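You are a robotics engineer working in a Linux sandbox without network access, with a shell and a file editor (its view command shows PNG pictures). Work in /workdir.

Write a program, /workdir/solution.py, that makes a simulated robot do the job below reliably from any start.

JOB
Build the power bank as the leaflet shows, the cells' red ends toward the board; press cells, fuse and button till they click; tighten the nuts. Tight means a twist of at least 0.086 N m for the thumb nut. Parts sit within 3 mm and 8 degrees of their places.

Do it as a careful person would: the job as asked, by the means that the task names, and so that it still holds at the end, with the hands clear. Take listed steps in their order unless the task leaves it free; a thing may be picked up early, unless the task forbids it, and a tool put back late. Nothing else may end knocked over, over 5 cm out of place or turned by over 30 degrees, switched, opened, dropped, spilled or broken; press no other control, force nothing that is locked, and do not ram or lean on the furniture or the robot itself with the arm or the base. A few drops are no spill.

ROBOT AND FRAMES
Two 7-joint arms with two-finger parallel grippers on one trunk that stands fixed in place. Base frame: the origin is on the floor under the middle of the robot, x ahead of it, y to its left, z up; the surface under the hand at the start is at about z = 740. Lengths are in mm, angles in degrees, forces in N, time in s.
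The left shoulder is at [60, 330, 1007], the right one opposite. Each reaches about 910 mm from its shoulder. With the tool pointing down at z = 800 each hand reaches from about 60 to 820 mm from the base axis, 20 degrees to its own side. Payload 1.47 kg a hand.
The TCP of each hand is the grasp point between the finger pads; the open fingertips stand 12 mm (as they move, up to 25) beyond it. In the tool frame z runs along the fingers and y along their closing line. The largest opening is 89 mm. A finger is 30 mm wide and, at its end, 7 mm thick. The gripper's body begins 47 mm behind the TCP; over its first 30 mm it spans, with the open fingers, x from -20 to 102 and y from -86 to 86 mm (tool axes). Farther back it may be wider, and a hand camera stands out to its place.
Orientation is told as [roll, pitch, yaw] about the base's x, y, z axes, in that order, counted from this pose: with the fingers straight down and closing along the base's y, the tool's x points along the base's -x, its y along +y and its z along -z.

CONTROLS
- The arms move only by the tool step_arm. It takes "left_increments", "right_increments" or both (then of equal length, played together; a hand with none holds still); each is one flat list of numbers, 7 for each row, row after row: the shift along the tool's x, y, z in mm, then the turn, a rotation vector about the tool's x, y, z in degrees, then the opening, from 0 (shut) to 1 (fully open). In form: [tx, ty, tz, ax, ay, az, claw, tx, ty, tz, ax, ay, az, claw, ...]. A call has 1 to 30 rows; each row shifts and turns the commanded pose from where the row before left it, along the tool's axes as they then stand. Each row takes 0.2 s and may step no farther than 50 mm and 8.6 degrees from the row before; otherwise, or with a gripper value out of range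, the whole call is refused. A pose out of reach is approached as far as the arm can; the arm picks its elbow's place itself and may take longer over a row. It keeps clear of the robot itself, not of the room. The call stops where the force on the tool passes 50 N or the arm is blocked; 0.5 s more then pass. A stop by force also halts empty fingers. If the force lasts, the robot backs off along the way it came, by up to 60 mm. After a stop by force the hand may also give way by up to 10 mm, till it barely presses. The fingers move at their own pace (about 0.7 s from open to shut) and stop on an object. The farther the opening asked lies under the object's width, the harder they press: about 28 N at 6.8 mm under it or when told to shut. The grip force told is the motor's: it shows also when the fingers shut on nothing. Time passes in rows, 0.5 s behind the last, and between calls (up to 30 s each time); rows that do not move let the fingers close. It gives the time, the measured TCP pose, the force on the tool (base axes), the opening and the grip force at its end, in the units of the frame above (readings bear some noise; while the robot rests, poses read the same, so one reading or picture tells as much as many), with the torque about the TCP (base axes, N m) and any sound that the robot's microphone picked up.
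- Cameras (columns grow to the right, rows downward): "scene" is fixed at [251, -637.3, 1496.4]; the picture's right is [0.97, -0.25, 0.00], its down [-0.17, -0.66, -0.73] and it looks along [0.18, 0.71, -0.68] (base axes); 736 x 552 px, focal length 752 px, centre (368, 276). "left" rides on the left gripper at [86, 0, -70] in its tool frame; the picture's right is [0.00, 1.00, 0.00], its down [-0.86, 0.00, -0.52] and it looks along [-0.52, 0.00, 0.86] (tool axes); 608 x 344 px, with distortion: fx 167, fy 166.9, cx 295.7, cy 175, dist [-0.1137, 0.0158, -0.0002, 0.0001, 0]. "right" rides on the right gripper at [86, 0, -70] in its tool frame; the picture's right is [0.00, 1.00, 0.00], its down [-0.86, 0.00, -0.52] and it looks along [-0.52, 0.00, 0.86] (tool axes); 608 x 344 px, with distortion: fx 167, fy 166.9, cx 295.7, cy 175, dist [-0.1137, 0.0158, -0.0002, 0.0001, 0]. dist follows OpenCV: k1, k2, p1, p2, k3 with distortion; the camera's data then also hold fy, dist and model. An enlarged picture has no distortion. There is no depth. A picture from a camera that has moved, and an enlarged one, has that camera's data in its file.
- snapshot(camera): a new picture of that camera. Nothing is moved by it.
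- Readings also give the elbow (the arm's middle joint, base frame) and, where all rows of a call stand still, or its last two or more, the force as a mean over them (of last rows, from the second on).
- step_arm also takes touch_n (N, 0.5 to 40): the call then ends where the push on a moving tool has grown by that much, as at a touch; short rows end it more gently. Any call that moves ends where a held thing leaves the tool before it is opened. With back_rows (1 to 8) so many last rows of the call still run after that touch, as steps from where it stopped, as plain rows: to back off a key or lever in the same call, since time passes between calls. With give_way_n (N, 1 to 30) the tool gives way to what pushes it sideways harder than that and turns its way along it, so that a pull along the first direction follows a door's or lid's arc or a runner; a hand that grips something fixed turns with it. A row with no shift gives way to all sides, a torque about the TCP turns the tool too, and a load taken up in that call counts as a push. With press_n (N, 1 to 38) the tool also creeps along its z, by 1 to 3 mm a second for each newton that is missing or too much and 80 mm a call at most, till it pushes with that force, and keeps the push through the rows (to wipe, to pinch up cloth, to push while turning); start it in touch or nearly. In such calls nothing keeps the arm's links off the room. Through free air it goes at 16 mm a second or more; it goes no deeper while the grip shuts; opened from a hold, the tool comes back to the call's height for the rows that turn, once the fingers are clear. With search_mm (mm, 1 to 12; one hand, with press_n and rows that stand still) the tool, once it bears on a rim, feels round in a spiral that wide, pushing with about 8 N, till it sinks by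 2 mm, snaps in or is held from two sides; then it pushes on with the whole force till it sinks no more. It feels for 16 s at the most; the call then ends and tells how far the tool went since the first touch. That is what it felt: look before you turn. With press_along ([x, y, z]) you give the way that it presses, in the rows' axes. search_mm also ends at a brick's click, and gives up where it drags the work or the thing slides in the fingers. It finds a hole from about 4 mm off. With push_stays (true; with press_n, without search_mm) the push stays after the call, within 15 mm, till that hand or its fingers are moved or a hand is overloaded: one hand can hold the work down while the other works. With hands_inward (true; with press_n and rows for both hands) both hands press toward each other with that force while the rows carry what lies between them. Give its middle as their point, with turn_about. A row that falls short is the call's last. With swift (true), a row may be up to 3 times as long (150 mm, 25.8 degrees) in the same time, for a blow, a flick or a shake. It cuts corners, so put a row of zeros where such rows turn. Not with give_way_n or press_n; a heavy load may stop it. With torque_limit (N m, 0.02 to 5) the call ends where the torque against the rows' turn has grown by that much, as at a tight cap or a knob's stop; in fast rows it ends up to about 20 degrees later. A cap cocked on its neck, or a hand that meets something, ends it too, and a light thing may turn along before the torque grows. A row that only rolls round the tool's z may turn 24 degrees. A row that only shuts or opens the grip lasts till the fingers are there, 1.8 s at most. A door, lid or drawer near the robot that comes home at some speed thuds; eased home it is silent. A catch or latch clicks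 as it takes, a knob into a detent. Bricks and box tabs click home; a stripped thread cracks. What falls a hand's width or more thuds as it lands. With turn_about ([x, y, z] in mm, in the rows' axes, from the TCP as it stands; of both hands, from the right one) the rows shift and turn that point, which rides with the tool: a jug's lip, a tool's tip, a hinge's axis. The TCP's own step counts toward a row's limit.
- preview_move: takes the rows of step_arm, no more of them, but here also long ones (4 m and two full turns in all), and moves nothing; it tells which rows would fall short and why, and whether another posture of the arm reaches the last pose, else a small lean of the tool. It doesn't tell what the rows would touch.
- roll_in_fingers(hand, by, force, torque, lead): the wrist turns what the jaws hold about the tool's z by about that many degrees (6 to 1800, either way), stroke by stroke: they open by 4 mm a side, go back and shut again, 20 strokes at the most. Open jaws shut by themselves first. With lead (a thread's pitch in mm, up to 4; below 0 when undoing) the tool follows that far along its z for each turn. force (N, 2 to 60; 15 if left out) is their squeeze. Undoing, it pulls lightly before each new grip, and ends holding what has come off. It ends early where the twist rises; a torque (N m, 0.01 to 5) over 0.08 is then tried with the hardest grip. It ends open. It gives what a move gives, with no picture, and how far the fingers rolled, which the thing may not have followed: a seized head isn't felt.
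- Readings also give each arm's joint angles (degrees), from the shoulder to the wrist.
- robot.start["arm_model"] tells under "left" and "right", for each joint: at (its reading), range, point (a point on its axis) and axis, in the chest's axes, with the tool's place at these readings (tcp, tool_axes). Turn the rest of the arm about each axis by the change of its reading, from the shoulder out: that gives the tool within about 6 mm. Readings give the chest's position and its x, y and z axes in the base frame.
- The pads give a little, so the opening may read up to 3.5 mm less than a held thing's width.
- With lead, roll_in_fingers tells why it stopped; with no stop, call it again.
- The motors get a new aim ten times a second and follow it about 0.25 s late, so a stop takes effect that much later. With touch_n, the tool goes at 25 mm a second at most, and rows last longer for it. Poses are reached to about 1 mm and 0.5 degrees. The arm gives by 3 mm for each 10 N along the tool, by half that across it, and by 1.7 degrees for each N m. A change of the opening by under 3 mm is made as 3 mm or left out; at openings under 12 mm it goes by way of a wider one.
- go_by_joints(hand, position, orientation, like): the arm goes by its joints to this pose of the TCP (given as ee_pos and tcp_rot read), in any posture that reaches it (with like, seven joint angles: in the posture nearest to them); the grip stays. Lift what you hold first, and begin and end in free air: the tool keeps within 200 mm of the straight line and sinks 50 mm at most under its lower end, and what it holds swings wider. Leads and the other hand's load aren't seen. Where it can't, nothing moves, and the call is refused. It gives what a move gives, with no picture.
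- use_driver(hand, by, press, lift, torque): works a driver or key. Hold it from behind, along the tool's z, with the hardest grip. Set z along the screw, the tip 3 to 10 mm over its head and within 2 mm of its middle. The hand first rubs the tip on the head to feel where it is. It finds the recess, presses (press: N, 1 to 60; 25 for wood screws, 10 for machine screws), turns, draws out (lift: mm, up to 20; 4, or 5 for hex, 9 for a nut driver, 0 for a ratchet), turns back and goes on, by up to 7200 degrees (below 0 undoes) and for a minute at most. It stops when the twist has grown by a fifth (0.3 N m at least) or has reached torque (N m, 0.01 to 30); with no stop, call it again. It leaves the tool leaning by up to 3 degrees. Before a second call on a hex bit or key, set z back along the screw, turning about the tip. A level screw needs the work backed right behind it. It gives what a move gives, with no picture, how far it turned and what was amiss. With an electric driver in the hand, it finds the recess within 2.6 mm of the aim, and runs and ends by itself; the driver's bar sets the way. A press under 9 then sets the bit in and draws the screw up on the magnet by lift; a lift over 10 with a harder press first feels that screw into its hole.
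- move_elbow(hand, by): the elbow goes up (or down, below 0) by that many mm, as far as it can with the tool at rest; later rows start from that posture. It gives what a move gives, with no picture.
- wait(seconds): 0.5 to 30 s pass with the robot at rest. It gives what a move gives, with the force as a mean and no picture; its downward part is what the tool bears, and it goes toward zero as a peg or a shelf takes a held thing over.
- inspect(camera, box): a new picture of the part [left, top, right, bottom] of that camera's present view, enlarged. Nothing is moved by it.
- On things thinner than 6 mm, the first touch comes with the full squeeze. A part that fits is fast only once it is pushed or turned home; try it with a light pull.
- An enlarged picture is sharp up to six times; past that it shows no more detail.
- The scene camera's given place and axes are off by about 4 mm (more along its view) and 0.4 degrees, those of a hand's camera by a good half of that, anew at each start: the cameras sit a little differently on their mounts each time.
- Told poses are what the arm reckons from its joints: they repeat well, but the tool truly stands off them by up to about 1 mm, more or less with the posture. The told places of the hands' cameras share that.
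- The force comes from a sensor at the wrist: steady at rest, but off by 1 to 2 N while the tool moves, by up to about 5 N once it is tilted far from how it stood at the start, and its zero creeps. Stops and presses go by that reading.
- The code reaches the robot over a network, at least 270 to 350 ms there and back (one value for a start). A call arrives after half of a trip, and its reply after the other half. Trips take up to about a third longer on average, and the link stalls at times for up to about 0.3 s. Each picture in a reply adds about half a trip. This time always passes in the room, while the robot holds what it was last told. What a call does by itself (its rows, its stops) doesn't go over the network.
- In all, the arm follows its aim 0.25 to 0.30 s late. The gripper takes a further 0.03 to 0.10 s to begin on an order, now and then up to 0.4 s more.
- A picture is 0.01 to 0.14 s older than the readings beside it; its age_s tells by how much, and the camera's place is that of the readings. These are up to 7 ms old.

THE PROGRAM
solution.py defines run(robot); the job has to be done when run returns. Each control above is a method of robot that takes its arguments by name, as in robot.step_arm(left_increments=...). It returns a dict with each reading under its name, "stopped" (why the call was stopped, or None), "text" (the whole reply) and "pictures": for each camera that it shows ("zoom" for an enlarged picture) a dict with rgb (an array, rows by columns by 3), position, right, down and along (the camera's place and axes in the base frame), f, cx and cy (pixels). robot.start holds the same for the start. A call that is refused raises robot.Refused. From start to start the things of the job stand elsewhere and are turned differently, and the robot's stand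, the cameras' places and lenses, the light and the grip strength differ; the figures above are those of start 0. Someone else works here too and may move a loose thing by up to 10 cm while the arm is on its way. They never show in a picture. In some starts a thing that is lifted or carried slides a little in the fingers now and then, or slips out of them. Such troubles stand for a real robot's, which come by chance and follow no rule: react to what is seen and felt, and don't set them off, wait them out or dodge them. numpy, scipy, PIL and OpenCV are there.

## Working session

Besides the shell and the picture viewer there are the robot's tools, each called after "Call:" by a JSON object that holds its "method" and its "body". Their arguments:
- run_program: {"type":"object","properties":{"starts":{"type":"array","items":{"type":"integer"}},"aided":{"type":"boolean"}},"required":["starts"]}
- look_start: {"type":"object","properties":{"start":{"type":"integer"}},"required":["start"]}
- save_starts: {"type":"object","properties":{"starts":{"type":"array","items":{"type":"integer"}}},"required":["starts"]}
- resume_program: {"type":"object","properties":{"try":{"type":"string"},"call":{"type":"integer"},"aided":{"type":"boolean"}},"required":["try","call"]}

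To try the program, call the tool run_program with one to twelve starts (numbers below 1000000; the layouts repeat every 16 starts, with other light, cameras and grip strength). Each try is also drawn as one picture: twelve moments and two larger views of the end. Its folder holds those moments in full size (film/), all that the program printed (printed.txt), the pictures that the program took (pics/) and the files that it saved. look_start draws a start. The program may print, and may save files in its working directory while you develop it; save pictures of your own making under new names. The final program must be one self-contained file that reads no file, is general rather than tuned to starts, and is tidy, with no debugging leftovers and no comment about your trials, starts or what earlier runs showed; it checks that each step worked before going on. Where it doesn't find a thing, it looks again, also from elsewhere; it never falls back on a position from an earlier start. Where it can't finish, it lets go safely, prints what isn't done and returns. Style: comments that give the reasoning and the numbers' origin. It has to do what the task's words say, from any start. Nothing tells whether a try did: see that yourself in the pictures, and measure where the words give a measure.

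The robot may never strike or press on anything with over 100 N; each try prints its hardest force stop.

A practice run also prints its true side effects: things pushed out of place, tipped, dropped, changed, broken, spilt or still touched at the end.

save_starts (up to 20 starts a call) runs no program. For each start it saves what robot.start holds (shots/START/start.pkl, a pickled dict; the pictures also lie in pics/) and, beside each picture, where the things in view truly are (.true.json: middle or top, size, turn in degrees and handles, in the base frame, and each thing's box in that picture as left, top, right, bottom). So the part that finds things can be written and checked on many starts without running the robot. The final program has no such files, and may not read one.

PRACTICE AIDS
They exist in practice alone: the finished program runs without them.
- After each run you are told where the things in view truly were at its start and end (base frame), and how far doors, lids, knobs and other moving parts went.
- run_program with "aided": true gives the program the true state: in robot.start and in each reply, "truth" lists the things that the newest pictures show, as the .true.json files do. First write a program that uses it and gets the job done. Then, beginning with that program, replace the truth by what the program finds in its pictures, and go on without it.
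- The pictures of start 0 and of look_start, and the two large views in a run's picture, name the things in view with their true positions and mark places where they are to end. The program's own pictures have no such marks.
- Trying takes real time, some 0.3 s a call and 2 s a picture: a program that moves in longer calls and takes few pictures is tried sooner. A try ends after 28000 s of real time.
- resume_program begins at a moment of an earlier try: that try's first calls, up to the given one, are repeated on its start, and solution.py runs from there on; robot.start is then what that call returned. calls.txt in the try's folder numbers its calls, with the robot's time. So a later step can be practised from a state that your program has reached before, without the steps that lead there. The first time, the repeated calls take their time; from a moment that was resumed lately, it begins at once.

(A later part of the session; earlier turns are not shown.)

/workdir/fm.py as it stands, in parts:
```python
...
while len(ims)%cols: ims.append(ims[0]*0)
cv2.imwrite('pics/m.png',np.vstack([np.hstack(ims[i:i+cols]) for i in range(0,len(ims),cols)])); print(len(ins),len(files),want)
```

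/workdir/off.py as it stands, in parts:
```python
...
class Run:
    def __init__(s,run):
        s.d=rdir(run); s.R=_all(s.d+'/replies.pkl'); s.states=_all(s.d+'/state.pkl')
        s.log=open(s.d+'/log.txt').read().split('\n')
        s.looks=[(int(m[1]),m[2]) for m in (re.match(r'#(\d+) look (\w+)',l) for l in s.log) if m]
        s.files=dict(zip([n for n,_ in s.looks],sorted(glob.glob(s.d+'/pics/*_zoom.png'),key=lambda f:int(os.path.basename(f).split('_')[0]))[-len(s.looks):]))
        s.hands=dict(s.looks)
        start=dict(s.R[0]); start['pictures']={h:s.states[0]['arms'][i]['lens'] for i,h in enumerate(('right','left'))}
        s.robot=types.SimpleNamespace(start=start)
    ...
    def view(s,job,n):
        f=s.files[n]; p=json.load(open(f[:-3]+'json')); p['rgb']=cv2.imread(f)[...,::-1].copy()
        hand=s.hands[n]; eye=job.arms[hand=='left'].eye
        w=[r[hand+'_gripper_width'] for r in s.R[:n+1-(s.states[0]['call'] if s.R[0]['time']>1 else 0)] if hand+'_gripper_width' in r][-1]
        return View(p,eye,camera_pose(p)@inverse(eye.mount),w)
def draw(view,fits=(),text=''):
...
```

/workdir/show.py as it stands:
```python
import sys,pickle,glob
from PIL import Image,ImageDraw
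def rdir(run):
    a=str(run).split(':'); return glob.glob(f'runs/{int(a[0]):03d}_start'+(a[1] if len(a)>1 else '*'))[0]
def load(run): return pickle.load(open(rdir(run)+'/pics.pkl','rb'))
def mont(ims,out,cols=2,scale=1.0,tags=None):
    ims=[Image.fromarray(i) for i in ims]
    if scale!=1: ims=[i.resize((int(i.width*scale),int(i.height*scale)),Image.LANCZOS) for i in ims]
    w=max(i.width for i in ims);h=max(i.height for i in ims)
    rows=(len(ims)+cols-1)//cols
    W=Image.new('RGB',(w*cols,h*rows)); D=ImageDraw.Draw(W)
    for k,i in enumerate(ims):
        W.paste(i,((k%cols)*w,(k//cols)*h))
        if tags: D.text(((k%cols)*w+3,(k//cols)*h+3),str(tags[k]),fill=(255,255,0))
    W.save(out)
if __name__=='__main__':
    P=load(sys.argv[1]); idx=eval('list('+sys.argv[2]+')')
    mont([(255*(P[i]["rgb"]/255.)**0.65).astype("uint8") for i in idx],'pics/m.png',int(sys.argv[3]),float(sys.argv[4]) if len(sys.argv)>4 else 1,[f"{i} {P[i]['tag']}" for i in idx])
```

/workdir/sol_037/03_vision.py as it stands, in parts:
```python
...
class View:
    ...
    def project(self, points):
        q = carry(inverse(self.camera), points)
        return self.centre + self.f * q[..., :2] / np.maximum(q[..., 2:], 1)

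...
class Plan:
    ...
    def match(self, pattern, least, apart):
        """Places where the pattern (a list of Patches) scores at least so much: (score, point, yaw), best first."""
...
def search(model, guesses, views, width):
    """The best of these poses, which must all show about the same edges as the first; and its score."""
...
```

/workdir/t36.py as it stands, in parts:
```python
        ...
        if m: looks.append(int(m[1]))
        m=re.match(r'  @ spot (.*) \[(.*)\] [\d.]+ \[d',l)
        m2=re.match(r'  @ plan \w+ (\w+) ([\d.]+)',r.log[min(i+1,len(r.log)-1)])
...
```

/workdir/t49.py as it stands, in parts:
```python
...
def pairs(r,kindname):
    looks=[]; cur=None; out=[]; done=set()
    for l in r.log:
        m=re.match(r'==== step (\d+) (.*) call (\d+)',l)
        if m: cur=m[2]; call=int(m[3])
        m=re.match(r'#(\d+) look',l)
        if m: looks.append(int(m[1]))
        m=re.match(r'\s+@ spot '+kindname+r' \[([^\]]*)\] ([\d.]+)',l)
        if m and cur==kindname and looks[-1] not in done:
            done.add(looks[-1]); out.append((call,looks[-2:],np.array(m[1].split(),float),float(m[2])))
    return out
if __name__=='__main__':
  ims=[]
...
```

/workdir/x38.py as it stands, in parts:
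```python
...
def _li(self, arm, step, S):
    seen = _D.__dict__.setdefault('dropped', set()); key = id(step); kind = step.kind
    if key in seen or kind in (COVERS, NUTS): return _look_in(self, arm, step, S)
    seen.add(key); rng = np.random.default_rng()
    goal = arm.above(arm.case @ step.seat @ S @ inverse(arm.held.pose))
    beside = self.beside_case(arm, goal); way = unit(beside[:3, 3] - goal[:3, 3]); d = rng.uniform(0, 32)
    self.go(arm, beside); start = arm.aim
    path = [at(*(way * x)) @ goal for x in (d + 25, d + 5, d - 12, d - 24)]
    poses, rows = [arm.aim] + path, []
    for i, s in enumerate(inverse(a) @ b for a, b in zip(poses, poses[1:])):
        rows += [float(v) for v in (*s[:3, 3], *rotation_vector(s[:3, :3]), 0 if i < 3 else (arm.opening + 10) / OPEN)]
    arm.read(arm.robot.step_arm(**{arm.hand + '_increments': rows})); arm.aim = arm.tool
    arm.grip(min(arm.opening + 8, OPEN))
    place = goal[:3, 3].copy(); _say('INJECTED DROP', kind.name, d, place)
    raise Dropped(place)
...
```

Call:
{"method": "run_program", "body": {"starts": [48,49,50,51,53,54,56,57,59,60,61,63], "aided": false}}

```text
start 48: the program ran to its end; ended at 1237 s after 424 calls; force stops 0; side effects: none; picture: runs/038_start48/film.png
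truly, at the start (base frame, mm): contact plate middle [278.0, 135.0, 755.0], turned -90.0 degrees; contact plate middle [278.0, 95.0, 755.0], turned -90.0 degrees; contact plate middle [278.0, 55.0, 755.0], turned -90.0 degrees; cell clamp middle [468.0, 178.0, 744.0], turned 154.0 degrees; cell clamp middle [499.0, -167.0, 744.0], turned 146.0 degrees; circuit board middle [386.0, -135.0, 750.0], turned -142.0 degrees; clear cover middle [523.0, 55.0, 756.0], turned -90.0 degrees; blue cell middle [610.0, 182.0, 749.0], turned -16.0 degrees; blue cell middle [385.0, 272.0, 754.0], turned 108.0 degrees; blue cell middle [224.0, 212.0, 749.0], turned 52.0 degrees; blue cell middle [308.0, 184.0, 749.0], turned -11.0 degrees; orange fuse middle [493.0, -107.0, 743.0], turned -41.0 degrees; red button cap middle [345.0, 64.0, 747.0], turned 132.0 degrees; thumb nut middle [320.0, -108.0, 745.0], turned 75.0 degrees; thumb nut middle [264.0, -138.0, 745.0], turned -120.0 degrees; thumb nut middle [262.0, -61.0, 745.0], turned -178.0 degrees
truly, at the end (base frame, mm): contact plate middle [402.0, -21.0, 757.0], turned -23.0 degrees; contact plate middle [409.0, 79.0, 762.0], turned 90.0 degrees; contact plate middle [409.0, 9.0, 762.0], turned -90.0 degrees; cell clamp middle [468.0, 178.0, 744.0], turned 154.0 degrees; cell clamp middle [499.0, -167.0, 744.0], turned 146.0 degrees; circuit board middle [392.0, -130.0, 750.0], turned -143.0 degrees; clear cover middle [524.0, 56.0, 756.0], turned -90.0 degrees; blue cell middle [610.0, 182.0, 749.0], turned -16.0 degrees; blue cell middle [385.0, 272.0, 754.0], turned 108.0 degrees; blue cell middle [224.0, 212.0, 749.0], turned 52.0 degrees; blue cell middle [308.0, 184.0, 749.0], turned -11.0 degrees; orange fuse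 middle [493.0, -107.0, 743.0], turned -41.0 degrees; red button cap middle [345.0, 64.0, 747.0], turned 132.0 degrees; thumb nut middle [320.0, -108.0, 745.0], turned 75.0 degrees; thumb nut middle [264.0, -138.0, 745.0], turned -120.0 degrees; thumb nut middle [262.0, -61.0, 745.0], turned -178.0 degrees
contact plate: it slipped out of the fingers
contact plate: it would not go into its seat
contact plate: it would not go into its seat
contact plate: it slipped out of the fingers
contact plate: it slipped out of the fingers
contact plate: the fingers did not close on it as they should
GAVE UP contact plate dev: step too long
Stopped: dev: step too long.
Not done: contact plate.

start 49: the program ran to its end; ended at 630 s after 250 calls; force stops 0; side effects: none; picture: runs/038_start49/film.png
truly, at the start (base frame, mm): contact plate middle [428.0, -15.0, 755.0], turned -90.0 degrees; contact plate middle [428.0, -55.0, 755.0], turned -90.0 degrees; contact plate middle [428.0, -95.0, 755.0], turned -90.0 degrees; cell clamp middle [468.0, -259.0, 744.0], turned 123.0 degrees; cell clamp middle [355.0, -194.0, 744.0], turned 7.0 degrees; circuit board middle [747.0, -258.0, 750.0], turned 26.0 degrees; clear cover middle [673.0, -95.0, 756.0], turned -90.0 degrees; blue cell middle [693.0, 92.0, 749.0], turned 99.0 degrees; blue cell middle [490.0, -55.0, 749.0], turned 80.0 degrees; blue cell middle [530.0, 53.0, 751.0], turned -154.0 degrees; blue cell middle [384.0, 110.0, 749.0], turned -78.0 degrees; orange fuse middle [630.0, -92.0, 743.0], turned 87.0 degrees; red button cap middle [550.0, -305.0, 746.0], turned -113.0 degrees; thumb nut middle [649.0, -225.0, 745.0], turned 90.0 degrees; thumb nut middle [620.0, -340.0, 745.0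], turned -78.0 degrees; thumb nut middle [355.0, 0.0, 745.0], turned -25.0 degrees
truly, at the end (base frame, mm): contact plate middle [401.0, -281.0, 752.0], turned -10.0 degrees; contact plate middle [555.0, -129.0, 763.0], turned 0.0 degrees; contact plate middle [428.0, -95.0, 755.0], turned -90.0 degrees; cell clamp middle [468.0, -259.0, 744.0], turned 123.0 degrees; cell clamp middle [355.0, -194.0, 744.0], turned 7.0 degrees; circuit board middle [747.0, -258.0, 750.0], turned 26.0 degrees; clear cover middle [673.0, -95.0, 756.0], turned -90.0 degrees; blue cell middle [693.0, 92.0, 749.0], turned 99.0 degrees; blue cell middle [490.0, -55.0, 749.0], turned 80.0 degrees; blue cell middle [530.0, 53.0, 751.0], turned -154.0 degrees; blue cell middle [384.0, 110.0, 749.0], turned -78.0 degrees; orange fuse middle [630.0, -92.0, 743.0], turned 87.0 degrees; red button cap middle [550.0, -305.0, 746.0], turned -113.0 degrees; thumb nut middle [649.0, -225.0, 745.0], turned 90.0 degrees; thumb nut middle [620.0, -340.0, 745.0], turned -78.0 degrees; thumb nut middle [355.0, 0.0, 745.0], turned -25.0 degrees
contact plate: it slipped out of the fingers
contact plate: the fingers met something on the way down
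contact plate: it would not go into its seat
contact plate: it would not go into its seat
contact plate: it would not go into its seat
GAVE UP contact plate dev: step too long
Stopped: dev: step too long.
Not done: contact plate, contact plate, contact plate.

start 50: the program ran to its end; ended at 778 s after 305 calls; force stops 0; side effects: none; picture: runs/038_start50/film.png
truly, at the start (base frame, mm): contact plate middle [378.0, 85.0, 755.0], turned -90.0 degrees; contact plate middle [378.0, 45.0, 755.0], turned -90.0 degrees; contact plate middle [378.0, 5.0, 755.0], turned -90.0 degrees; cell clamp middle [538.0, -150.0, 744.0], turned -114.0 degrees; cell clamp middle [368.0, -191.0, 744.0], turned 167.0 degrees; circuit board middle [397.0, -118.0, 750.0], turned -30.0 degrees; clear cover middle [623.0, 5.0, 756.0], turned -90.0 degrees; blue cell middle [417.0, 144.0, 749.0], turned 33.0 degrees; blue cell middle [338.0, 211.0, 749.0], turned 18.0 degrees; blue cell middle [309.0, 95.0, 749.0], turned -108.0 degrees; blue cell middle [559.0, 205.0, 754.0], turned -90.0 degrees; orange fuse middle [325.0, -124.0, 743.0], turned 0.0 degrees; red button cap middle [608.0, -229.0, 746.0], turned -78.0 degrees; thumb nut middle [326.0, -221.0, 745.0], turned -25.0 degrees; thumb nut middle [515.0, -213.0, 745.0], turned -137.0 degrees; thumb nut middle [465.0, -243.0, 745.0], turned 91.0 degrees
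truly, at the end (base frame, mm): contact plate middle [508.0, -41.0, 762.0], turned -90.0 degrees; contact plate middle [507.0, 15.0, 770.0], turned -88.0 degrees; contact plate middle [631.0, 180.0, 752.0], turned -10.0 degrees; cell clamp middle [538.0, -150.0, 744.0], turned -114.0 degrees; cell clamp middle [368.0, -191.0, 744.0], turned 167.0 degrees; circuit board middle [397.0, -118.0, 750.0], turned -30.0 degrees; clear cover middle [623.0, 5.0, 756.0], turned -90.0 degrees; blue cell middle [417.0, 144.0, 749.0], turned 33.0 degrees; blue cell middle [338.0, 211.0, 749.0], turned 18.0 degrees; blue cell middle [309.0, 95.0, 749.0], turned -108.0 degrees; blue cell middle [559.0, 205.0, 754.0], turned -90.0 degrees; orange fuse middle [325.0, -124.0, 743.0], turned 0.0 degrees; red button cap middle [608.0, -229.0, 746.0], turned -78.0 degrees; thumb nut middle [326.0, -221.0, 745.0], turned -25.0 degrees; thumb nut middle [515.0, -213.0, 745.0], turned -137.0 degrees; thumb nut middle [465.0, -243.0, 745.0], turned 91.0 degrees
contact plate: it slipped out of the fingers
contact plate: it slipped out of the fingers
contact plate: it would not go into its seat
contact plate: it would not go into its seat
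contact plate: it would not go into its seat
GAVE UP contact plate dev: step too long
Stopped: dev: step too long.
Not done: contact plate, contact plate.

start 51: the program ran to its end; ended at 839 s after 295 calls; force stops 0; side effects: none; picture: runs/038_start51/film.png
truly, at the start (base frame, mm): contact plate middle [278.0, 35.0, 755.0], turned -90.0 degrees; contact plate middle [278.0, -5.0, 755.0], turned -90.0 degrees; contact plate middle [278.0, -45.0, 755.0], turned -90.0 degrees; cell clamp middle [224.0, 167.0, 744.0], turned -142.0 degrees; cell clamp middle [591.0, -187.0, 744.0], turned 66.0 degrees; circuit board middle [336.0, -274.0, 750.0], turned -107.0 degrees; clear cover middle [523.0, -45.0, 756.0], turned -90.0 degrees; blue cell middle [242.0, 84.0, 749.0], turned 176.0 degrees; blue cell middle [258.0, 154.0, 749.0], turned -110.0 degrees; blue cell middle [545.0, 131.0, 749.0], turned -69.0 degrees; blue cell middle [597.0, -97.0, 749.0], turned 39.0 degrees; orange fuse middle [329.0, -58.0, 743.0], turned -177.0 degrees; red button cap middle [329.0, -173.0, 746.0], turned -107.0 degrees; thumb nut middle [481.0, -47.0, 745.0], turned -143.0 degrees; thumb nut middle [290.0, -197.0, 745.0], turned 12.0 degrees; thumb nut middle [217.0, 14.0, 745.0], turned -157.0 degrees
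truly, at the end (base frame, mm): contact plate middle [408.0, -90.0, 762.0], turned -90.0 degrees; contact plate middle [407.0, -65.0, 765.0], turned -7.0 degrees; contact plate middle [408.0, -20.0, 762.0], turned -90.0 degrees; cell clamp middle [224.0, 167.0, 744.0], turned -142.0 degrees; cell clamp middle [591.0, -187.0, 744.0], turned 66.0 degrees; circuit board middle [418.0, 30.0, 766.0], turned -127.0 degrees; clear cover middle [523.0, -45.0, 756.0], turned -90.0 degrees; blue cell middle [242.0, 84.0, 749.0], turned 176.0 degrees; blue cell middle [258.0, 154.0, 749.0], turned -110.0 degrees; blue cell middle [545.0, 131.0, 749.0], turned -69.0 degrees; blue cell middle [597.0, -97.0, 749.0], turned 39.0 degrees; orange fuse middle [329.0, -58.0, 743.0], turned -177.0 degrees; red button cap middle [329.0, -173.0, 746.0], turned -107.0 degrees; thumb nut middle [481.0, -47.0, 745.0], turned -143.0 degrees; thumb nut middle [290.0, -197.0, 745.0], turned 12.0 degrees; thumb nut middle [217.0, 14.0, 745.0], turned -157.0 degrees
contact plate: it slipped out of the fingers
contact plate: it slipped out of the fingers
contact plate: it would not go into its seat
contact plate: it slipped out of the fingers
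contact plate: the fingers met something on the way down
GAVE UP contact plate dev: step too long
Stopped: dev: step too long.
Not done: contact plate.

start 53: the program ran to its end; ended at 786 s after 281 calls; force stops 0; side effects: none; picture: runs/038_start53/film.png
truly, at the start (base frame, mm): contact plate middle [278.0, 135.0, 755.0], turned -90.0 degrees; contact plate middle [278.0, 95.0, 755.0], turned -90.0 degrees; contact plate middle [278.0, 55.0, 755.0], turned -90.0 degrees; cell clamp middle [588.0, 70.0, 744.0], turned 172.0 degrees; cell clamp middle [622.0, -13.0, 744.0], turned 92.0 degrees; circuit board middle [334.0, -156.0, 750.0], turned 110.0 degrees; clear cover middle [523.0, 55.0, 756.0], turned -90.0 degrees; blue cell middle [571.0, 230.0, 749.0], turned -60.0 degrees; blue cell middle [365.0, 255.0, 754.0], turned -90.0 degrees; blue cell middle [413.0, 255.0, 754.0], turned -90.0 degrees; blue cell middle [242.0, 238.0, 749.0], turned -84.0 degrees; orange fuse middle [540.0, -174.0, 743.0], turned 12.0 degrees; red button cap middle [295.0, -29.0, 746.0], turned -42.0 degrees; thumb nut middle [318.0, -80.0, 745.0], turned -86.0 degrees; thumb nut middle [472.0, -1.0, 745.0], turned 137.0 degrees; thumb nut middle [338.0, 121.0, 745.0], turned 88.0 degrees
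truly, at the end (base frame, mm): contact plate middle [412.0, 80.0, 774.0], turned -91.0 degrees; contact plate middle [409.0, 10.0, 762.0], turned 90.0 degrees; contact plate middle [601.0, -80.0, 741.0], turned 129.0 degrees; cell clamp middle [588.0, 70.0, 744.0], turned 172.0 degrees; cell clamp middle [622.0, -13.0, 744.0], turned 92.0 degrees; circuit board middle [334.0, -156.0, 750.0], turned 110.0 degrees; clear cover middle [523.0, 55.0, 756.0], turned -90.0 degrees; blue cell middle [571.0, 230.0, 749.0], turned -60.0 degrees; blue cell middle [365.0, 255.0, 754.0], turned -90.0 degrees; blue cell middle [413.0, 255.0, 754.0], turned -90.0 degrees; blue cell middle [242.0, 238.0, 749.0], turned -84.0 degrees; orange fuse middle [540.0, -174.0, 743.0], turned 12.0 degrees; red button cap middle [295.0, -29.0, 746.0], turned -42.0 degrees; thumb nut middle [318.0, -80.0, 745.0], turned -86.0 degrees; thumb nut middle [472.0, -1.0, 745.0], turned 137.0 degrees; thumb nut middle [338.0, 121.0, 745.0], turned 88.0 degrees
contact plate: it slipped out of the fingers
contact plate: it would not go into its seat
contact plate: it slipped out of the fingers
contact plate: it would not go into its seat
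GAVE UP contact plate dev: step too long
Stopped: dev: step too long.
Not done: contact plate, contact plate.

start 54: the program ran to its end; ended at 782 s after 326 calls; force stops 0; side effects: none; picture: runs/038_start54/film.png
truly, at the start (base frame, mm): contact plate middle [428.0, 85.0, 755.0], turned -90.0 degrees; contact plate middle [428.0, 45.0, 755.0], turned -90.0 degrees; contact plate middle [428.0, 5.0, 755.0], turned -90.0 degrees; cell clamp middle [488.0, 122.0, 744.0], turned -116.0 degrees; cell clamp middle [460.0, -66.0, 744.0], turned -110.0 degrees; circuit board middle [487.0, -201.0, 750.0], turned -157.0 degrees; clear cover middle [673.0, 5.0, 756.0], turned -90.0 degrees; blue cell middle [368.0, 137.0, 749.0], turned 86.0 degrees; blue cell middle [488.0, 20.0, 749.0], turned 60.0 degrees; blue cell middle [720.0, 165.0, 749.0], turned 19.0 degrees; blue cell middle [692.0, 222.0, 749.0], turned -156.0 degrees; orange fuse middle [736.0, -58.0, 743.0], turned 154.0 degrees; red button cap middle [696.0, -142.0, 746.0], turned 16.0 degrees; thumb nut middle [663.0, -198.0, 745.0], turned 171.0 degrees; thumb nut middle [555.0, -176.0, 745.0], turned -76.0 degrees; thumb nut middle [619.0, 120.0, 745.0], turned 19.0 degrees
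truly, at the end (base frame, mm): contact plate middle [558.0, -40.0, 762.0], turned 90.0 degrees; contact plate middle [390.0, -141.0, 752.0], turned -171.0 degrees; contact plate middle [556.0, 15.0, 764.0], turned -173.0 degrees; cell clamp middle [488.0, 122.0, 744.0], turned -116.0 degrees; cell clamp middle [460.0, -66.0, 744.0], turned -110.0 degrees; circuit board middle [487.0, -201.0, 750.0], turned -157.0 degrees; clear cover middle [673.0, 5.0, 756.0], turned -90.0 degrees; blue cell middle [368.0, 137.0, 749.0], turned 86.0 degrees; blue cell middle [488.0, 20.0, 749.0], turned 60.0 degrees; blue cell middle [720.0, 165.0, 749.0], turned 19.0 degrees; blue cell middle [692.0, 222.0, 749.0], turned -156.0 degrees; orange fuse middle [736.0, -58.0, 743.0], turned 154.0 degrees; red button cap middle [696.0, -142.0, 746.0], turned 16.0 degrees; thumb nut middle [663.0, -198.0, 745.0], turned 171.0 degrees; thumb nut middle [555.0, -176.0, 745.0], turned -76.0 degrees; thumb nut middle [619.0, 120.0, 745.0], turned 19.0 degrees
contact plate: it slipped out of the fingers
contact plate: it would not go into its seat
contact plate: it would not go into its seat
contact plate: it slipped out of the fingers
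contact plate: it would not go into its seat
contact plate: it would not go into its seat
GAVE UP contact plate dev: step too long
Stopped: dev: step too long.
Not done: contact plate, contact plate.

start 56: the program ran to its end; ended at 541 s after 185 calls; force stops 0; side effects: none; picture: runs/038_start56/film.png
truly, at the start (base frame, mm): contact plate middle [328.0, 35.0, 755.0], turned -90.0 degrees; contact plate middle [328.0, -5.0, 755.0], turned -90.0 degrees; contact plate middle [328.0, -45.0, 755.0], turned -90.0 degrees; cell clamp middle [640.0, -138.0, 744.0], turned 7.0 degrees; cell clamp middle [275.0, -171.0, 744.0], turned 14.0 degrees; circuit board middle [364.0, -216.0, 750.0], turned 132.0 degrees; clear cover middle [573.0, -45.0, 756.0], turned -90.0 degrees; blue cell middle [290.0, 112.0, 749.0], turned 103.0 degrees; blue cell middle [311.0, -90.0, 749.0], turned 151.0 degrees; blue cell middle [608.0, 154.0, 749.0], turned -173.0 degrees; blue cell middle [638.0, 108.0, 749.0], turned 174.0 degrees; orange fuse middle [659.0, -25.0, 743.0], turned 105.0 degrees; red button cap middle [351.0, -150.0, 746.0], turned -21.0 degrees; thumb nut middle [470.0, -215.0, 745.0], turned -114.0 degrees; thumb nut middle [294.0, -241.0, 745.0], turned -77.0 degrees; thumb nut middle [387.0, 22.0, 745.0], turned 96.0 degrees
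truly, at the end (base frame, mm): contact plate middle [328.0, 35.0, 755.0], turned -90.0 degrees; contact plate middle [590.0, -259.0, 752.0], turned -10.0 degrees; contact plate middle [328.0, -45.0, 755.0], turned -90.0 degrees; cell clamp middle [640.0, -138.0, 744.0], turned 7.0 degrees; cell clamp middle [275.0, -171.0, 744.0], turned 14.0 degrees; circuit board middle [364.0, -216.0, 750.0], turned 132.0 degrees; clear cover middle [573.0, -45.0, 756.0], turned -90.0 degrees; blue cell middle [290.0, 112.0, 749.0], turned 103.0 degrees; blue cell middle [311.0, -90.0, 749.0], turned 151.0 degrees; blue cell middle [608.0, 154.0, 749.0], turned -173.0 degrees; blue cell middle [638.0, 108.0, 749.0], turned 174.0 degrees; orange fuse middle [659.0, -25.0, 743.0], turned 105.0 degrees; red button cap middle [351.0, -150.0, 746.0], turned -21.0 degrees; thumb nut middle [470.0, -215.0, 745.0], turned -114.0 degrees; thumb nut middle [294.0, -241.0, 745.0], turned -77.0 degrees; thumb nut middle [387.0, 22.0, 745.0], turned 96.0 degrees
contact plate: it slipped out of the fingers
contact plate: the left arm fell short
contact plate: its seat could not be made out
contact plate: its seat could not be made out
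contact plate: its seat could not be made out
contact plate: its seat could not be made out
contact plate: its seat could not be made out
contact plate: its seat could not be made out
GAVE UP contact plate dev: step too long
Stopped: dev: step too long.
Not done: contact plate, contact plate, contact plate.

start 57: the program ran to its end; ended at 539 s after 189 calls; force stops 0; side effects: none; picture: runs/038_start57/film.png
truly, at the start (base frame, mm): contact plate middle [328.0, 135.0, 755.0], turned -90.0 degrees; contact plate middle [328.0, 95.0, 755.0], turned -90.0 degrees; contact plate middle [328.0, 55.0, 755.0], turned -90.0 degrees; cell clamp middle [655.0, 15.0, 744.0], turned -23.0 degrees; cell clamp middle [379.0, 10.0, 744.0], turned 36.0 degrees; circuit board middle [311.0, -118.0, 750.0], turned 119.0 degrees; clear cover middle [573.0, 55.0, 756.0], turned -90.0 degrees; blue cell middle [340.0, -48.0, 749.0], turned 180.0 degrees; blue cell middle [313.0, 253.0, 749.0], turned -91.0 degrees; blue cell middle [630.0, 140.0, 749.0], turned -82.0 degrees; blue cell middle [615.0, 233.0, 749.0], turned -24.0 degrees; orange fuse middle [548.0, -89.0, 743.0], turned -21.0 degrees; red button cap middle [400.0, -181.0, 746.0], turned -40.0 degrees; thumb nut middle [378.0, 101.0, 745.0], turned -30.0 degrees; thumb nut middle [263.0, 80.0, 745.0], turned -120.0 degrees; thumb nut middle [374.0, 177.0, 745.0], turned 74.0 degrees
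truly, at the end (base frame, mm): contact plate middle [459.0, -20.0, 751.0], turned 91.0 degrees; contact plate middle [328.0, 95.0, 755.0], turned -90.0 degrees; contact plate middle [328.0, 55.0, 755.0], turned -90.0 degrees; cell clamp middle [655.0, 15.0, 744.0], turned -23.0 degrees; cell clamp middle [379.0, 10.0, 744.0], turned 36.0 degrees; circuit board middle [311.0, -118.0, 750.0], turned 119.0 degrees; clear cover middle [573.0, 55.0, 756.0], turned -90.0 degrees; blue cell middle [340.0, -48.0, 749.0], turned 180.0 degrees; blue cell middle [313.0, 253.0, 749.0], turned -91.0 degrees; blue cell middle [630.0, 140.0, 749.0], turned -82.0 degrees; blue cell middle [615.0, 233.0, 749.0], turned -24.0 degrees; orange fuse middle [548.0, -89.0, 743.0], turned -21.0 degrees; red button cap middle [400.0, -181.0, 746.0], turned -40.0 degrees; thumb nut middle [378.0, 101.0, 745.0], turned -30.0 degrees; thumb nut middle [263.0, 80.0, 745.0], turned -120.0 degrees; thumb nut middle [374.0, 177.0, 745.0], turned 74.0 degrees
contact plate: it slipped out of the fingers
contact plate: the fingers met something on the way down
contact plate: the fingers met something on the way down
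contact plate: the fingers met something on the way down
contact plate: the fingers met something on the way down
contact plate: the fingers met something on the way down
contact plate: the fingers met something on the way down
contact plate: the right arm fell short
contact plate: the fingers met something on the way down
contact plate: the fingers met something on the way down
GAVE UP contact plate dev: step too long
Stopped: dev: step too long.
Not done: contact plate, contact plate, contact plate.

start 59: the program ran to its end; ended at 826 s after 305 calls; force stops 0; side effects: none; picture: runs/038_start59/film.png
truly, at the start (base frame, mm): contact plate middle [328.0, 185.0, 755.0], turned -90.0 degrees; contact plate middle [328.0, 145.0, 755.0], turned -90.0 degrees; contact plate middle [328.0, 105.0, 755.0], turned -90.0 degrees; cell clamp middle [382.0, -5.0, 744.0], turned 17.0 degrees; cell clamp middle [271.0, 249.0, 744.0], turned 18.0 degrees; circuit board middle [560.0, -64.0, 750.0], turned 97.0 degrees; clear cover middle [573.0, 105.0, 756.0], turned -90.0 degrees; blue cell middle [413.0, 276.0, 754.0], turned -95.0 degrees; blue cell middle [312.0, 262.0, 749.0], turned 50.0 degrees; blue cell middle [582.0, 330.0, 749.0], turned 175.0 degrees; blue cell middle [609.0, 285.0, 749.0], turned 1.0 degrees; orange fuse middle [298.0, 53.0, 743.0], turned 81.0 degrees; red button cap middle [442.0, -78.0, 746.0], turned -69.0 degrees; thumb nut middle [356.0, 60.0, 745.0], turned 104.0 degrees; thumb nut middle [589.0, -131.0, 745.0], turned 155.0 degrees; thumb nut middle [533.0, 134.0, 745.0], turned 172.0 degrees
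truly, at the end (base frame, mm): contact plate middle [458.0, 60.0, 762.0], turned 90.0 degrees; contact plate middle [460.0, 141.0, 762.0], turned 0.0 degrees; contact plate middle [370.0, -70.0, 752.0], turned 70.0 degrees; cell clamp middle [382.0, -5.0, 744.0], turned 17.0 degrees; cell clamp middle [271.0, 249.0, 744.0], turned 18.0 degrees; circuit board middle [560.0, -64.0, 750.0], turned 97.0 degrees; clear cover middle [573.0, 105.0, 756.0], turned -90.0 degrees; blue cell middle [413.0, 276.0, 754.0], turned -95.0 degrees; blue cell middle [312.0, 262.0, 749.0], turned 50.0 degrees; blue cell middle [582.0, 330.0, 749.0], turned 175.0 degrees; blue cell middle [609.0, 285.0, 749.0], turned 1.0 degrees; orange fuse middle [298.0, 53.0, 743.0], turned 81.0 degrees; red button cap middle [442.0, -78.0, 746.0], turned -69.0 degrees; thumb nut middle [356.0, 60.0, 745.0], turned 104.0 degrees; thumb nut middle [589.0, -131.0, 745.0], turned 155.0 degrees; thumb nut middle [533.0, 134.0, 745.0], turned 172.0 degrees
contact plate: it slipped out of the fingers
contact plate: its seat could not be made out
contact plate: it slipped out of the fingers
contact plate: it would not go into its seat
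contact plate: it would not go into its seat
contact plate: it would not go into its seat
GAVE UP contact plate dev: step too long
Stopped: dev: step too long.
Not done: contact plate, contact plate.

start 60: the program did not end by itself; ended at 372 s after 166 calls; force stops 0; side effects: pb plate0 is still touched; picture: runs/038_start60/film.png
truly, at the start (base frame, mm): contact plate middle [278.0, 85.0, 755.0], turned -90.0 degrees; contact plate middle [278.0, 45.0, 755.0], turned -90.0 degrees; contact plate middle [278.0, 5.0, 755.0], turned -90.0 degrees; cell clamp middle [598.0, 10.0, 744.0], turned -127.0 degrees; cell clamp middle [379.0, -205.0, 744.0], turned 156.0 degrees; circuit board middle [311.0, -84.0, 750.0], turned -124.0 degrees; clear cover middle [523.0, 5.0, 756.0], turned -90.0 degrees; blue cell middle [582.0, 122.0, 749.0], turned -85.0 degrees; blue cell middle [335.0, -172.0, 749.0], turned -89.0 degrees; blue cell middle [303.0, 145.0, 752.0], turned -82.0 degrees; blue cell middle [242.0, 224.0, 749.0], turned -68.0 degrees; orange fuse middle [452.0, -226.0, 743.0], turned -113.0 degrees; red button cap middle [617.0, -44.0, 746.0], turned 179.0 degrees; thumb nut middle [214.0, -37.0, 745.0], turned 122.0 degrees; thumb nut middle [242.0, 159.0, 745.0], turned -151.0 degrees; thumb nut middle [237.0, -169.0, 745.0], turned 164.0 degrees
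truly, at the end (base frame, mm): contact plate middle [278.0, 85.0, 755.0], turned -90.0 degrees; contact plate middle [416.0, -43.0, 776.0], turned -94.0 degrees; contact plate middle [572.0, 82.0, 741.0], turned 8.0 degrees; cell clamp middle [598.0, 10.0, 744.0], turned -127.0 degrees; cell clamp middle [379.0, -205.0, 744.0], turned 156.0 degrees; circuit board middle [311.0, -84.0, 750.0], turned -124.0 degrees; clear cover middle [523.0, 5.0, 756.0], turned -90.0 degrees; blue cell middle [586.0, 122.0, 749.0], turned -84.0 degrees; blue cell middle [335.0, -172.0, 749.0], turned -89.0 degrees; blue cell middle [303.0, 145.0, 752.0], turned -82.0 degrees; blue cell middle [242.0, 224.0, 749.0], turned -68.0 degrees; orange fuse middle [452.0, -226.0, 743.0], turned -113.0 degrees; red button cap middle [617.0, -44.0, 746.0], turned 179.0 degrees; thumb nut middle [214.0, -37.0, 745.0], turned 122.0 degrees; thumb nut middle [242.0, 159.0, 745.0], turned -151.0 degrees; thumb nut middle [237.0, -169.0, 745.0], turned 164.0 degrees
contact plate: it slipped out of the fingers
contact plate: it slipped out of the fingers
contact plate: it would not go into its seat
contact plate: it slipped out of the fingers

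start 61: the program ran to its end; ended at 726 s after 262 calls; force stops 0; side effects: none; picture: runs/038_start61/film.png
truly, at the start (base frame, mm): contact plate middle [428.0, 35.0, 755.0], turned -90.0 degrees; contact plate middle [428.0, -5.0, 755.0], turned -90.0 degrees; contact plate middle [428.0, -45.0, 755.0], turned -90.0 degrees; cell clamp middle [620.0, 83.0, 744.0], turned 158.0 degrees; cell clamp middle [487.0, -41.0, 744.0], turned -167.0 degrees; circuit board middle [572.0, -241.0, 750.0], turned -96.0 degrees; clear cover middle [673.0, -45.0, 756.0], turned -90.0 degrees; blue cell middle [374.0, 122.0, 749.0], turned 66.0 degrees; blue cell middle [368.0, 14.0, 749.0], turned 98.0 degrees; blue cell middle [671.0, 154.0, 749.0], turned -117.0 degrees; blue cell middle [755.0, 4.0, 749.0], turned -107.0 degrees; orange fuse middle [609.0, -24.0, 745.0], turned 45.0 degrees; red button cap middle [744.0, -88.0, 746.0], turned -104.0 degrees; thumb nut middle [693.0, -296.0, 745.0], turned 168.0 degrees; thumb nut middle [632.0, -199.0, 745.0], turned -155.0 degrees; thumb nut middle [434.0, -122.0, 745.0], turned 43.0 degrees
truly, at the end (base frame, mm): contact plate middle [557.0, -90.0, 762.0], turned -90.0 degrees; contact plate middle [567.0, -60.0, 756.0], turned 0.0 degrees; contact plate middle [550.0, -20.0, 774.0], turned -93.0 degrees; cell clamp middle [620.0, 83.0, 744.0], turned 158.0 degrees; cell clamp middle [487.0, -41.0, 744.0], turned -167.0 degrees; circuit board middle [572.0, -241.0, 750.0], turned -96.0 degrees; clear cover middle [673.0, -45.0, 756.0], turned -90.0 degrees; blue cell middle [374.0, 122.0, 749.0], turned 66.0 degrees; blue cell middle [368.0, 14.0, 749.0], turned 98.0 degrees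; blue cell middle [671.0, 154.0, 749.0], turned -117.0 degrees; blue cell middle [755.0, 4.0, 749.0], turned -107.0 degrees; orange fuse middle [609.0, -24.0, 745.0], turned 45.0 degrees; red button cap middle [744.0, -88.0, 746.0], turned -104.0 degrees; thumb nut middle [693.0, -296.0, 745.0], turned 168.0 degrees; thumb nut middle [632.0, -199.0, 745.0], turned -155.0 degrees; thumb nut middle [434.0, -122.0, 745.0], turned 43.0 degrees
contact plate: it slipped out of the fingers
contact plate: it slipped out of the fingers
contact plate: the fingers met something on the way down
contact plate: the fingers met something on the way down
contact plate: the fingers met something on the way down
contact plate: the fingers met something on the way down
contact plate: the fingers met something on the way down
GAVE UP contact plate dev: step too long
Stopped: dev: step too long.
Not done: contact plate, contact plate.

start 63: the program ran to its end; ended at 848 s after 297 calls; force stops 0; side effects: none; picture: runs/038_start63/film.png
truly, at the start (base frame, mm): contact plate middle [278.0, 185.0, 755.0], turned -90.0 degrees; contact plate middle [278.0, 145.0, 755.0], turned -90.0 degrees; contact plate middle [278.0, 105.0, 755.0], turned -90.0 degrees; cell clamp middle [406.0, -83.0, 744.0], turned -111.0 degrees; cell clamp middle [242.0, -119.0, 744.0], turned -70.0 degrees; circuit board middle [596.0, 44.0, 750.0], turned 21.0 degrees; clear cover middle [523.0, 105.0, 756.0], turned -90.0 degrees; blue cell middle [228.0, 125.0, 749.0], turned -89.0 degrees; blue cell middle [235.0, 277.0, 749.0], turned 53.0 degrees; blue cell middle [459.0, 283.0, 754.0], turned -93.0 degrees; blue cell middle [529.0, 284.0, 749.0], turned 39.0 degrees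; orange fuse middle [335.0, -133.0, 743.0], turned -154.0 degrees; red button cap middle [353.0, 12.0, 746.0], turned -26.0 degrees; thumb nut middle [238.0, 22.0, 745.0], turned 31.0 degrees; thumb nut middle [355.0, 94.0, 745.0], turned -93.0 degrees; thumb nut middle [609.0, -64.0, 745.0], turned -70.0 degrees
truly, at the end (base frame, mm): contact plate middle [407.0, 60.0, 762.0], turned 90.0 degrees; contact plate middle [407.0, 30.0, 751.0], turned 84.0 degrees; contact plate middle [274.0, 160.0, 752.0], turned 66.0 degrees; cell clamp middle [406.0, -83.0, 744.0], turned -111.0 degrees; cell clamp middle [242.0, -119.0, 744.0], turned -70.0 degrees; circuit board middle [596.0, 44.0, 750.0], turned 21.0 degrees; clear cover middle [523.0, 105.0, 756.0], turned -90.0 degrees; blue cell middle [228.0, 125.0, 749.0], turned -89.0 degrees; blue cell middle [235.0, 277.0, 749.0], turned 53.0 degrees; blue cell middle [459.0, 283.0, 754.0], turned -93.0 degrees; blue cell middle [529.0, 284.0, 749.0], turned 39.0 degrees; orange fuse middle [335.0, -133.0, 743.0], turned -154.0 degrees; red button cap middle [353.0, 12.0, 746.0], turned -26.0 degrees; thumb nut middle [238.0, 22.0, 745.0], turned 31.0 degrees; thumb nut middle [355.0, 94.0, 745.0], turned -93.0 degrees; thumb nut middle [609.0, -64.0, 745.0], turned -70.0 degrees
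contact plate: it slipped out of the fingers
contact plate: it would not go into its seat
contact plate: its seat could not be made out
contact plate: it slipped out of the fingers
contact plate: it slipped out of the fingers
contact plate: it slipped out of the fingers
contact plate: it slipped out of the fingers
contact plate: it slipped out of the fingers
GAVE UP contact plate dev: step too long
Stopped: dev: step too long.
Not done: contact plate, contact plate.
```

```bash
cd /workdir; cat runs/038_start60/printed.txt | tail; tail -5 runs/038_start60/log.txt | cut -c1-250; cat > t52.py <<'E'
from off import *
def drops(run):
    out=[]
    for d in sorted(glob.glob(f'runs/{run:03d}_start*')):
        name=f"{run}:{d.split('start')[1]}"; r=Run(name); pend=None
        for l in r.log:
            m=re.match(r'==== step (\d+) (.*) call (\d+)',l)
            if m: call=int(m[3]); step=int(m[1])
            if l.startswith('INJECTED DROP'): pend=[np.array(re.search(r'\[(.*)\]',l)[1].split(),float),[]]
            m=re.match(r'#(\d+) look',l)
            if m and pend:
                pend[1].append(int(m[1]))
                if len(pend[1])==2: out.append((name,r,call,step,*pend)); pend=None
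    return out
if __name__=='__main__':
    ims=[]
    for name,r,call,step,p,ns in drops(int(sys.argv[1])):
        job=r.job(call)
        for n in ns:
            v=r.view(job,n); u=np.clip(v.project(np.array([*p[:2],765.])),[125,110],[608-125,344-110]).astype(int)
            im=draw(v)[u[1]-110:u[1]+110,u[0]-125:u[0]+125].copy(); cv2.putText(im,f'{name} s{step} #{n}',(3,14),0,.5,(255,255,0)); ims.append(im)
    while len(ims)%6: ims.append(ims[0]*0)
    cv2.imwrite('pics/m.png',np.vstack([np.hstack(ims[i:i+6]) for i in range(0,len(ims),6)])[...,::-1]); print(len(ims))
E
python3 t52.py 38
```

```text
contact plate: it slipped out of the fingers
contact plate: it slipped out of the fingers
contact plate: it would not go into its seat
contact plate: it slipped out of the fingers
  @ measure [277.67  84.92 754.81  -0.03   0.09  -0.07] [277.63  84.9  754.82  -0.03   0.1   -0.05] 0.94 0.88 [d054]
  @ plan right seat 0.14 12.5 [277.68  84.92 784.99] 179.95 
#164 t367.0 r 1  [278.4, 85.2, 820.5] [-0.1, 0.0, 180.0] F [-0.5, -0.2, 0.2] w 12.9 J3 29 J7 70 right joints allow a turn about the tool's z of: [110.0, -280.0]
#165 t370.2 r 11 {'touch_n': 3} [278.0, 84.9, 785.2] [-0.1, 0.0, 180.0] F [-0.2, -0.2, 0.1] w 12.9 J3 27 J7 73 right joints allow a turn about the tool's z of: [110.0, -280.0]
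#166 t371.6 r 1  [278.0, 84.9, 785.4] [-0.1, 0.0, 180.0] F [-0.2, -0.1, 0.1] w 3.0 J3 27 J7 73 right joints allow a turn about the tool's z of: [110.0, -280.0]
42
```

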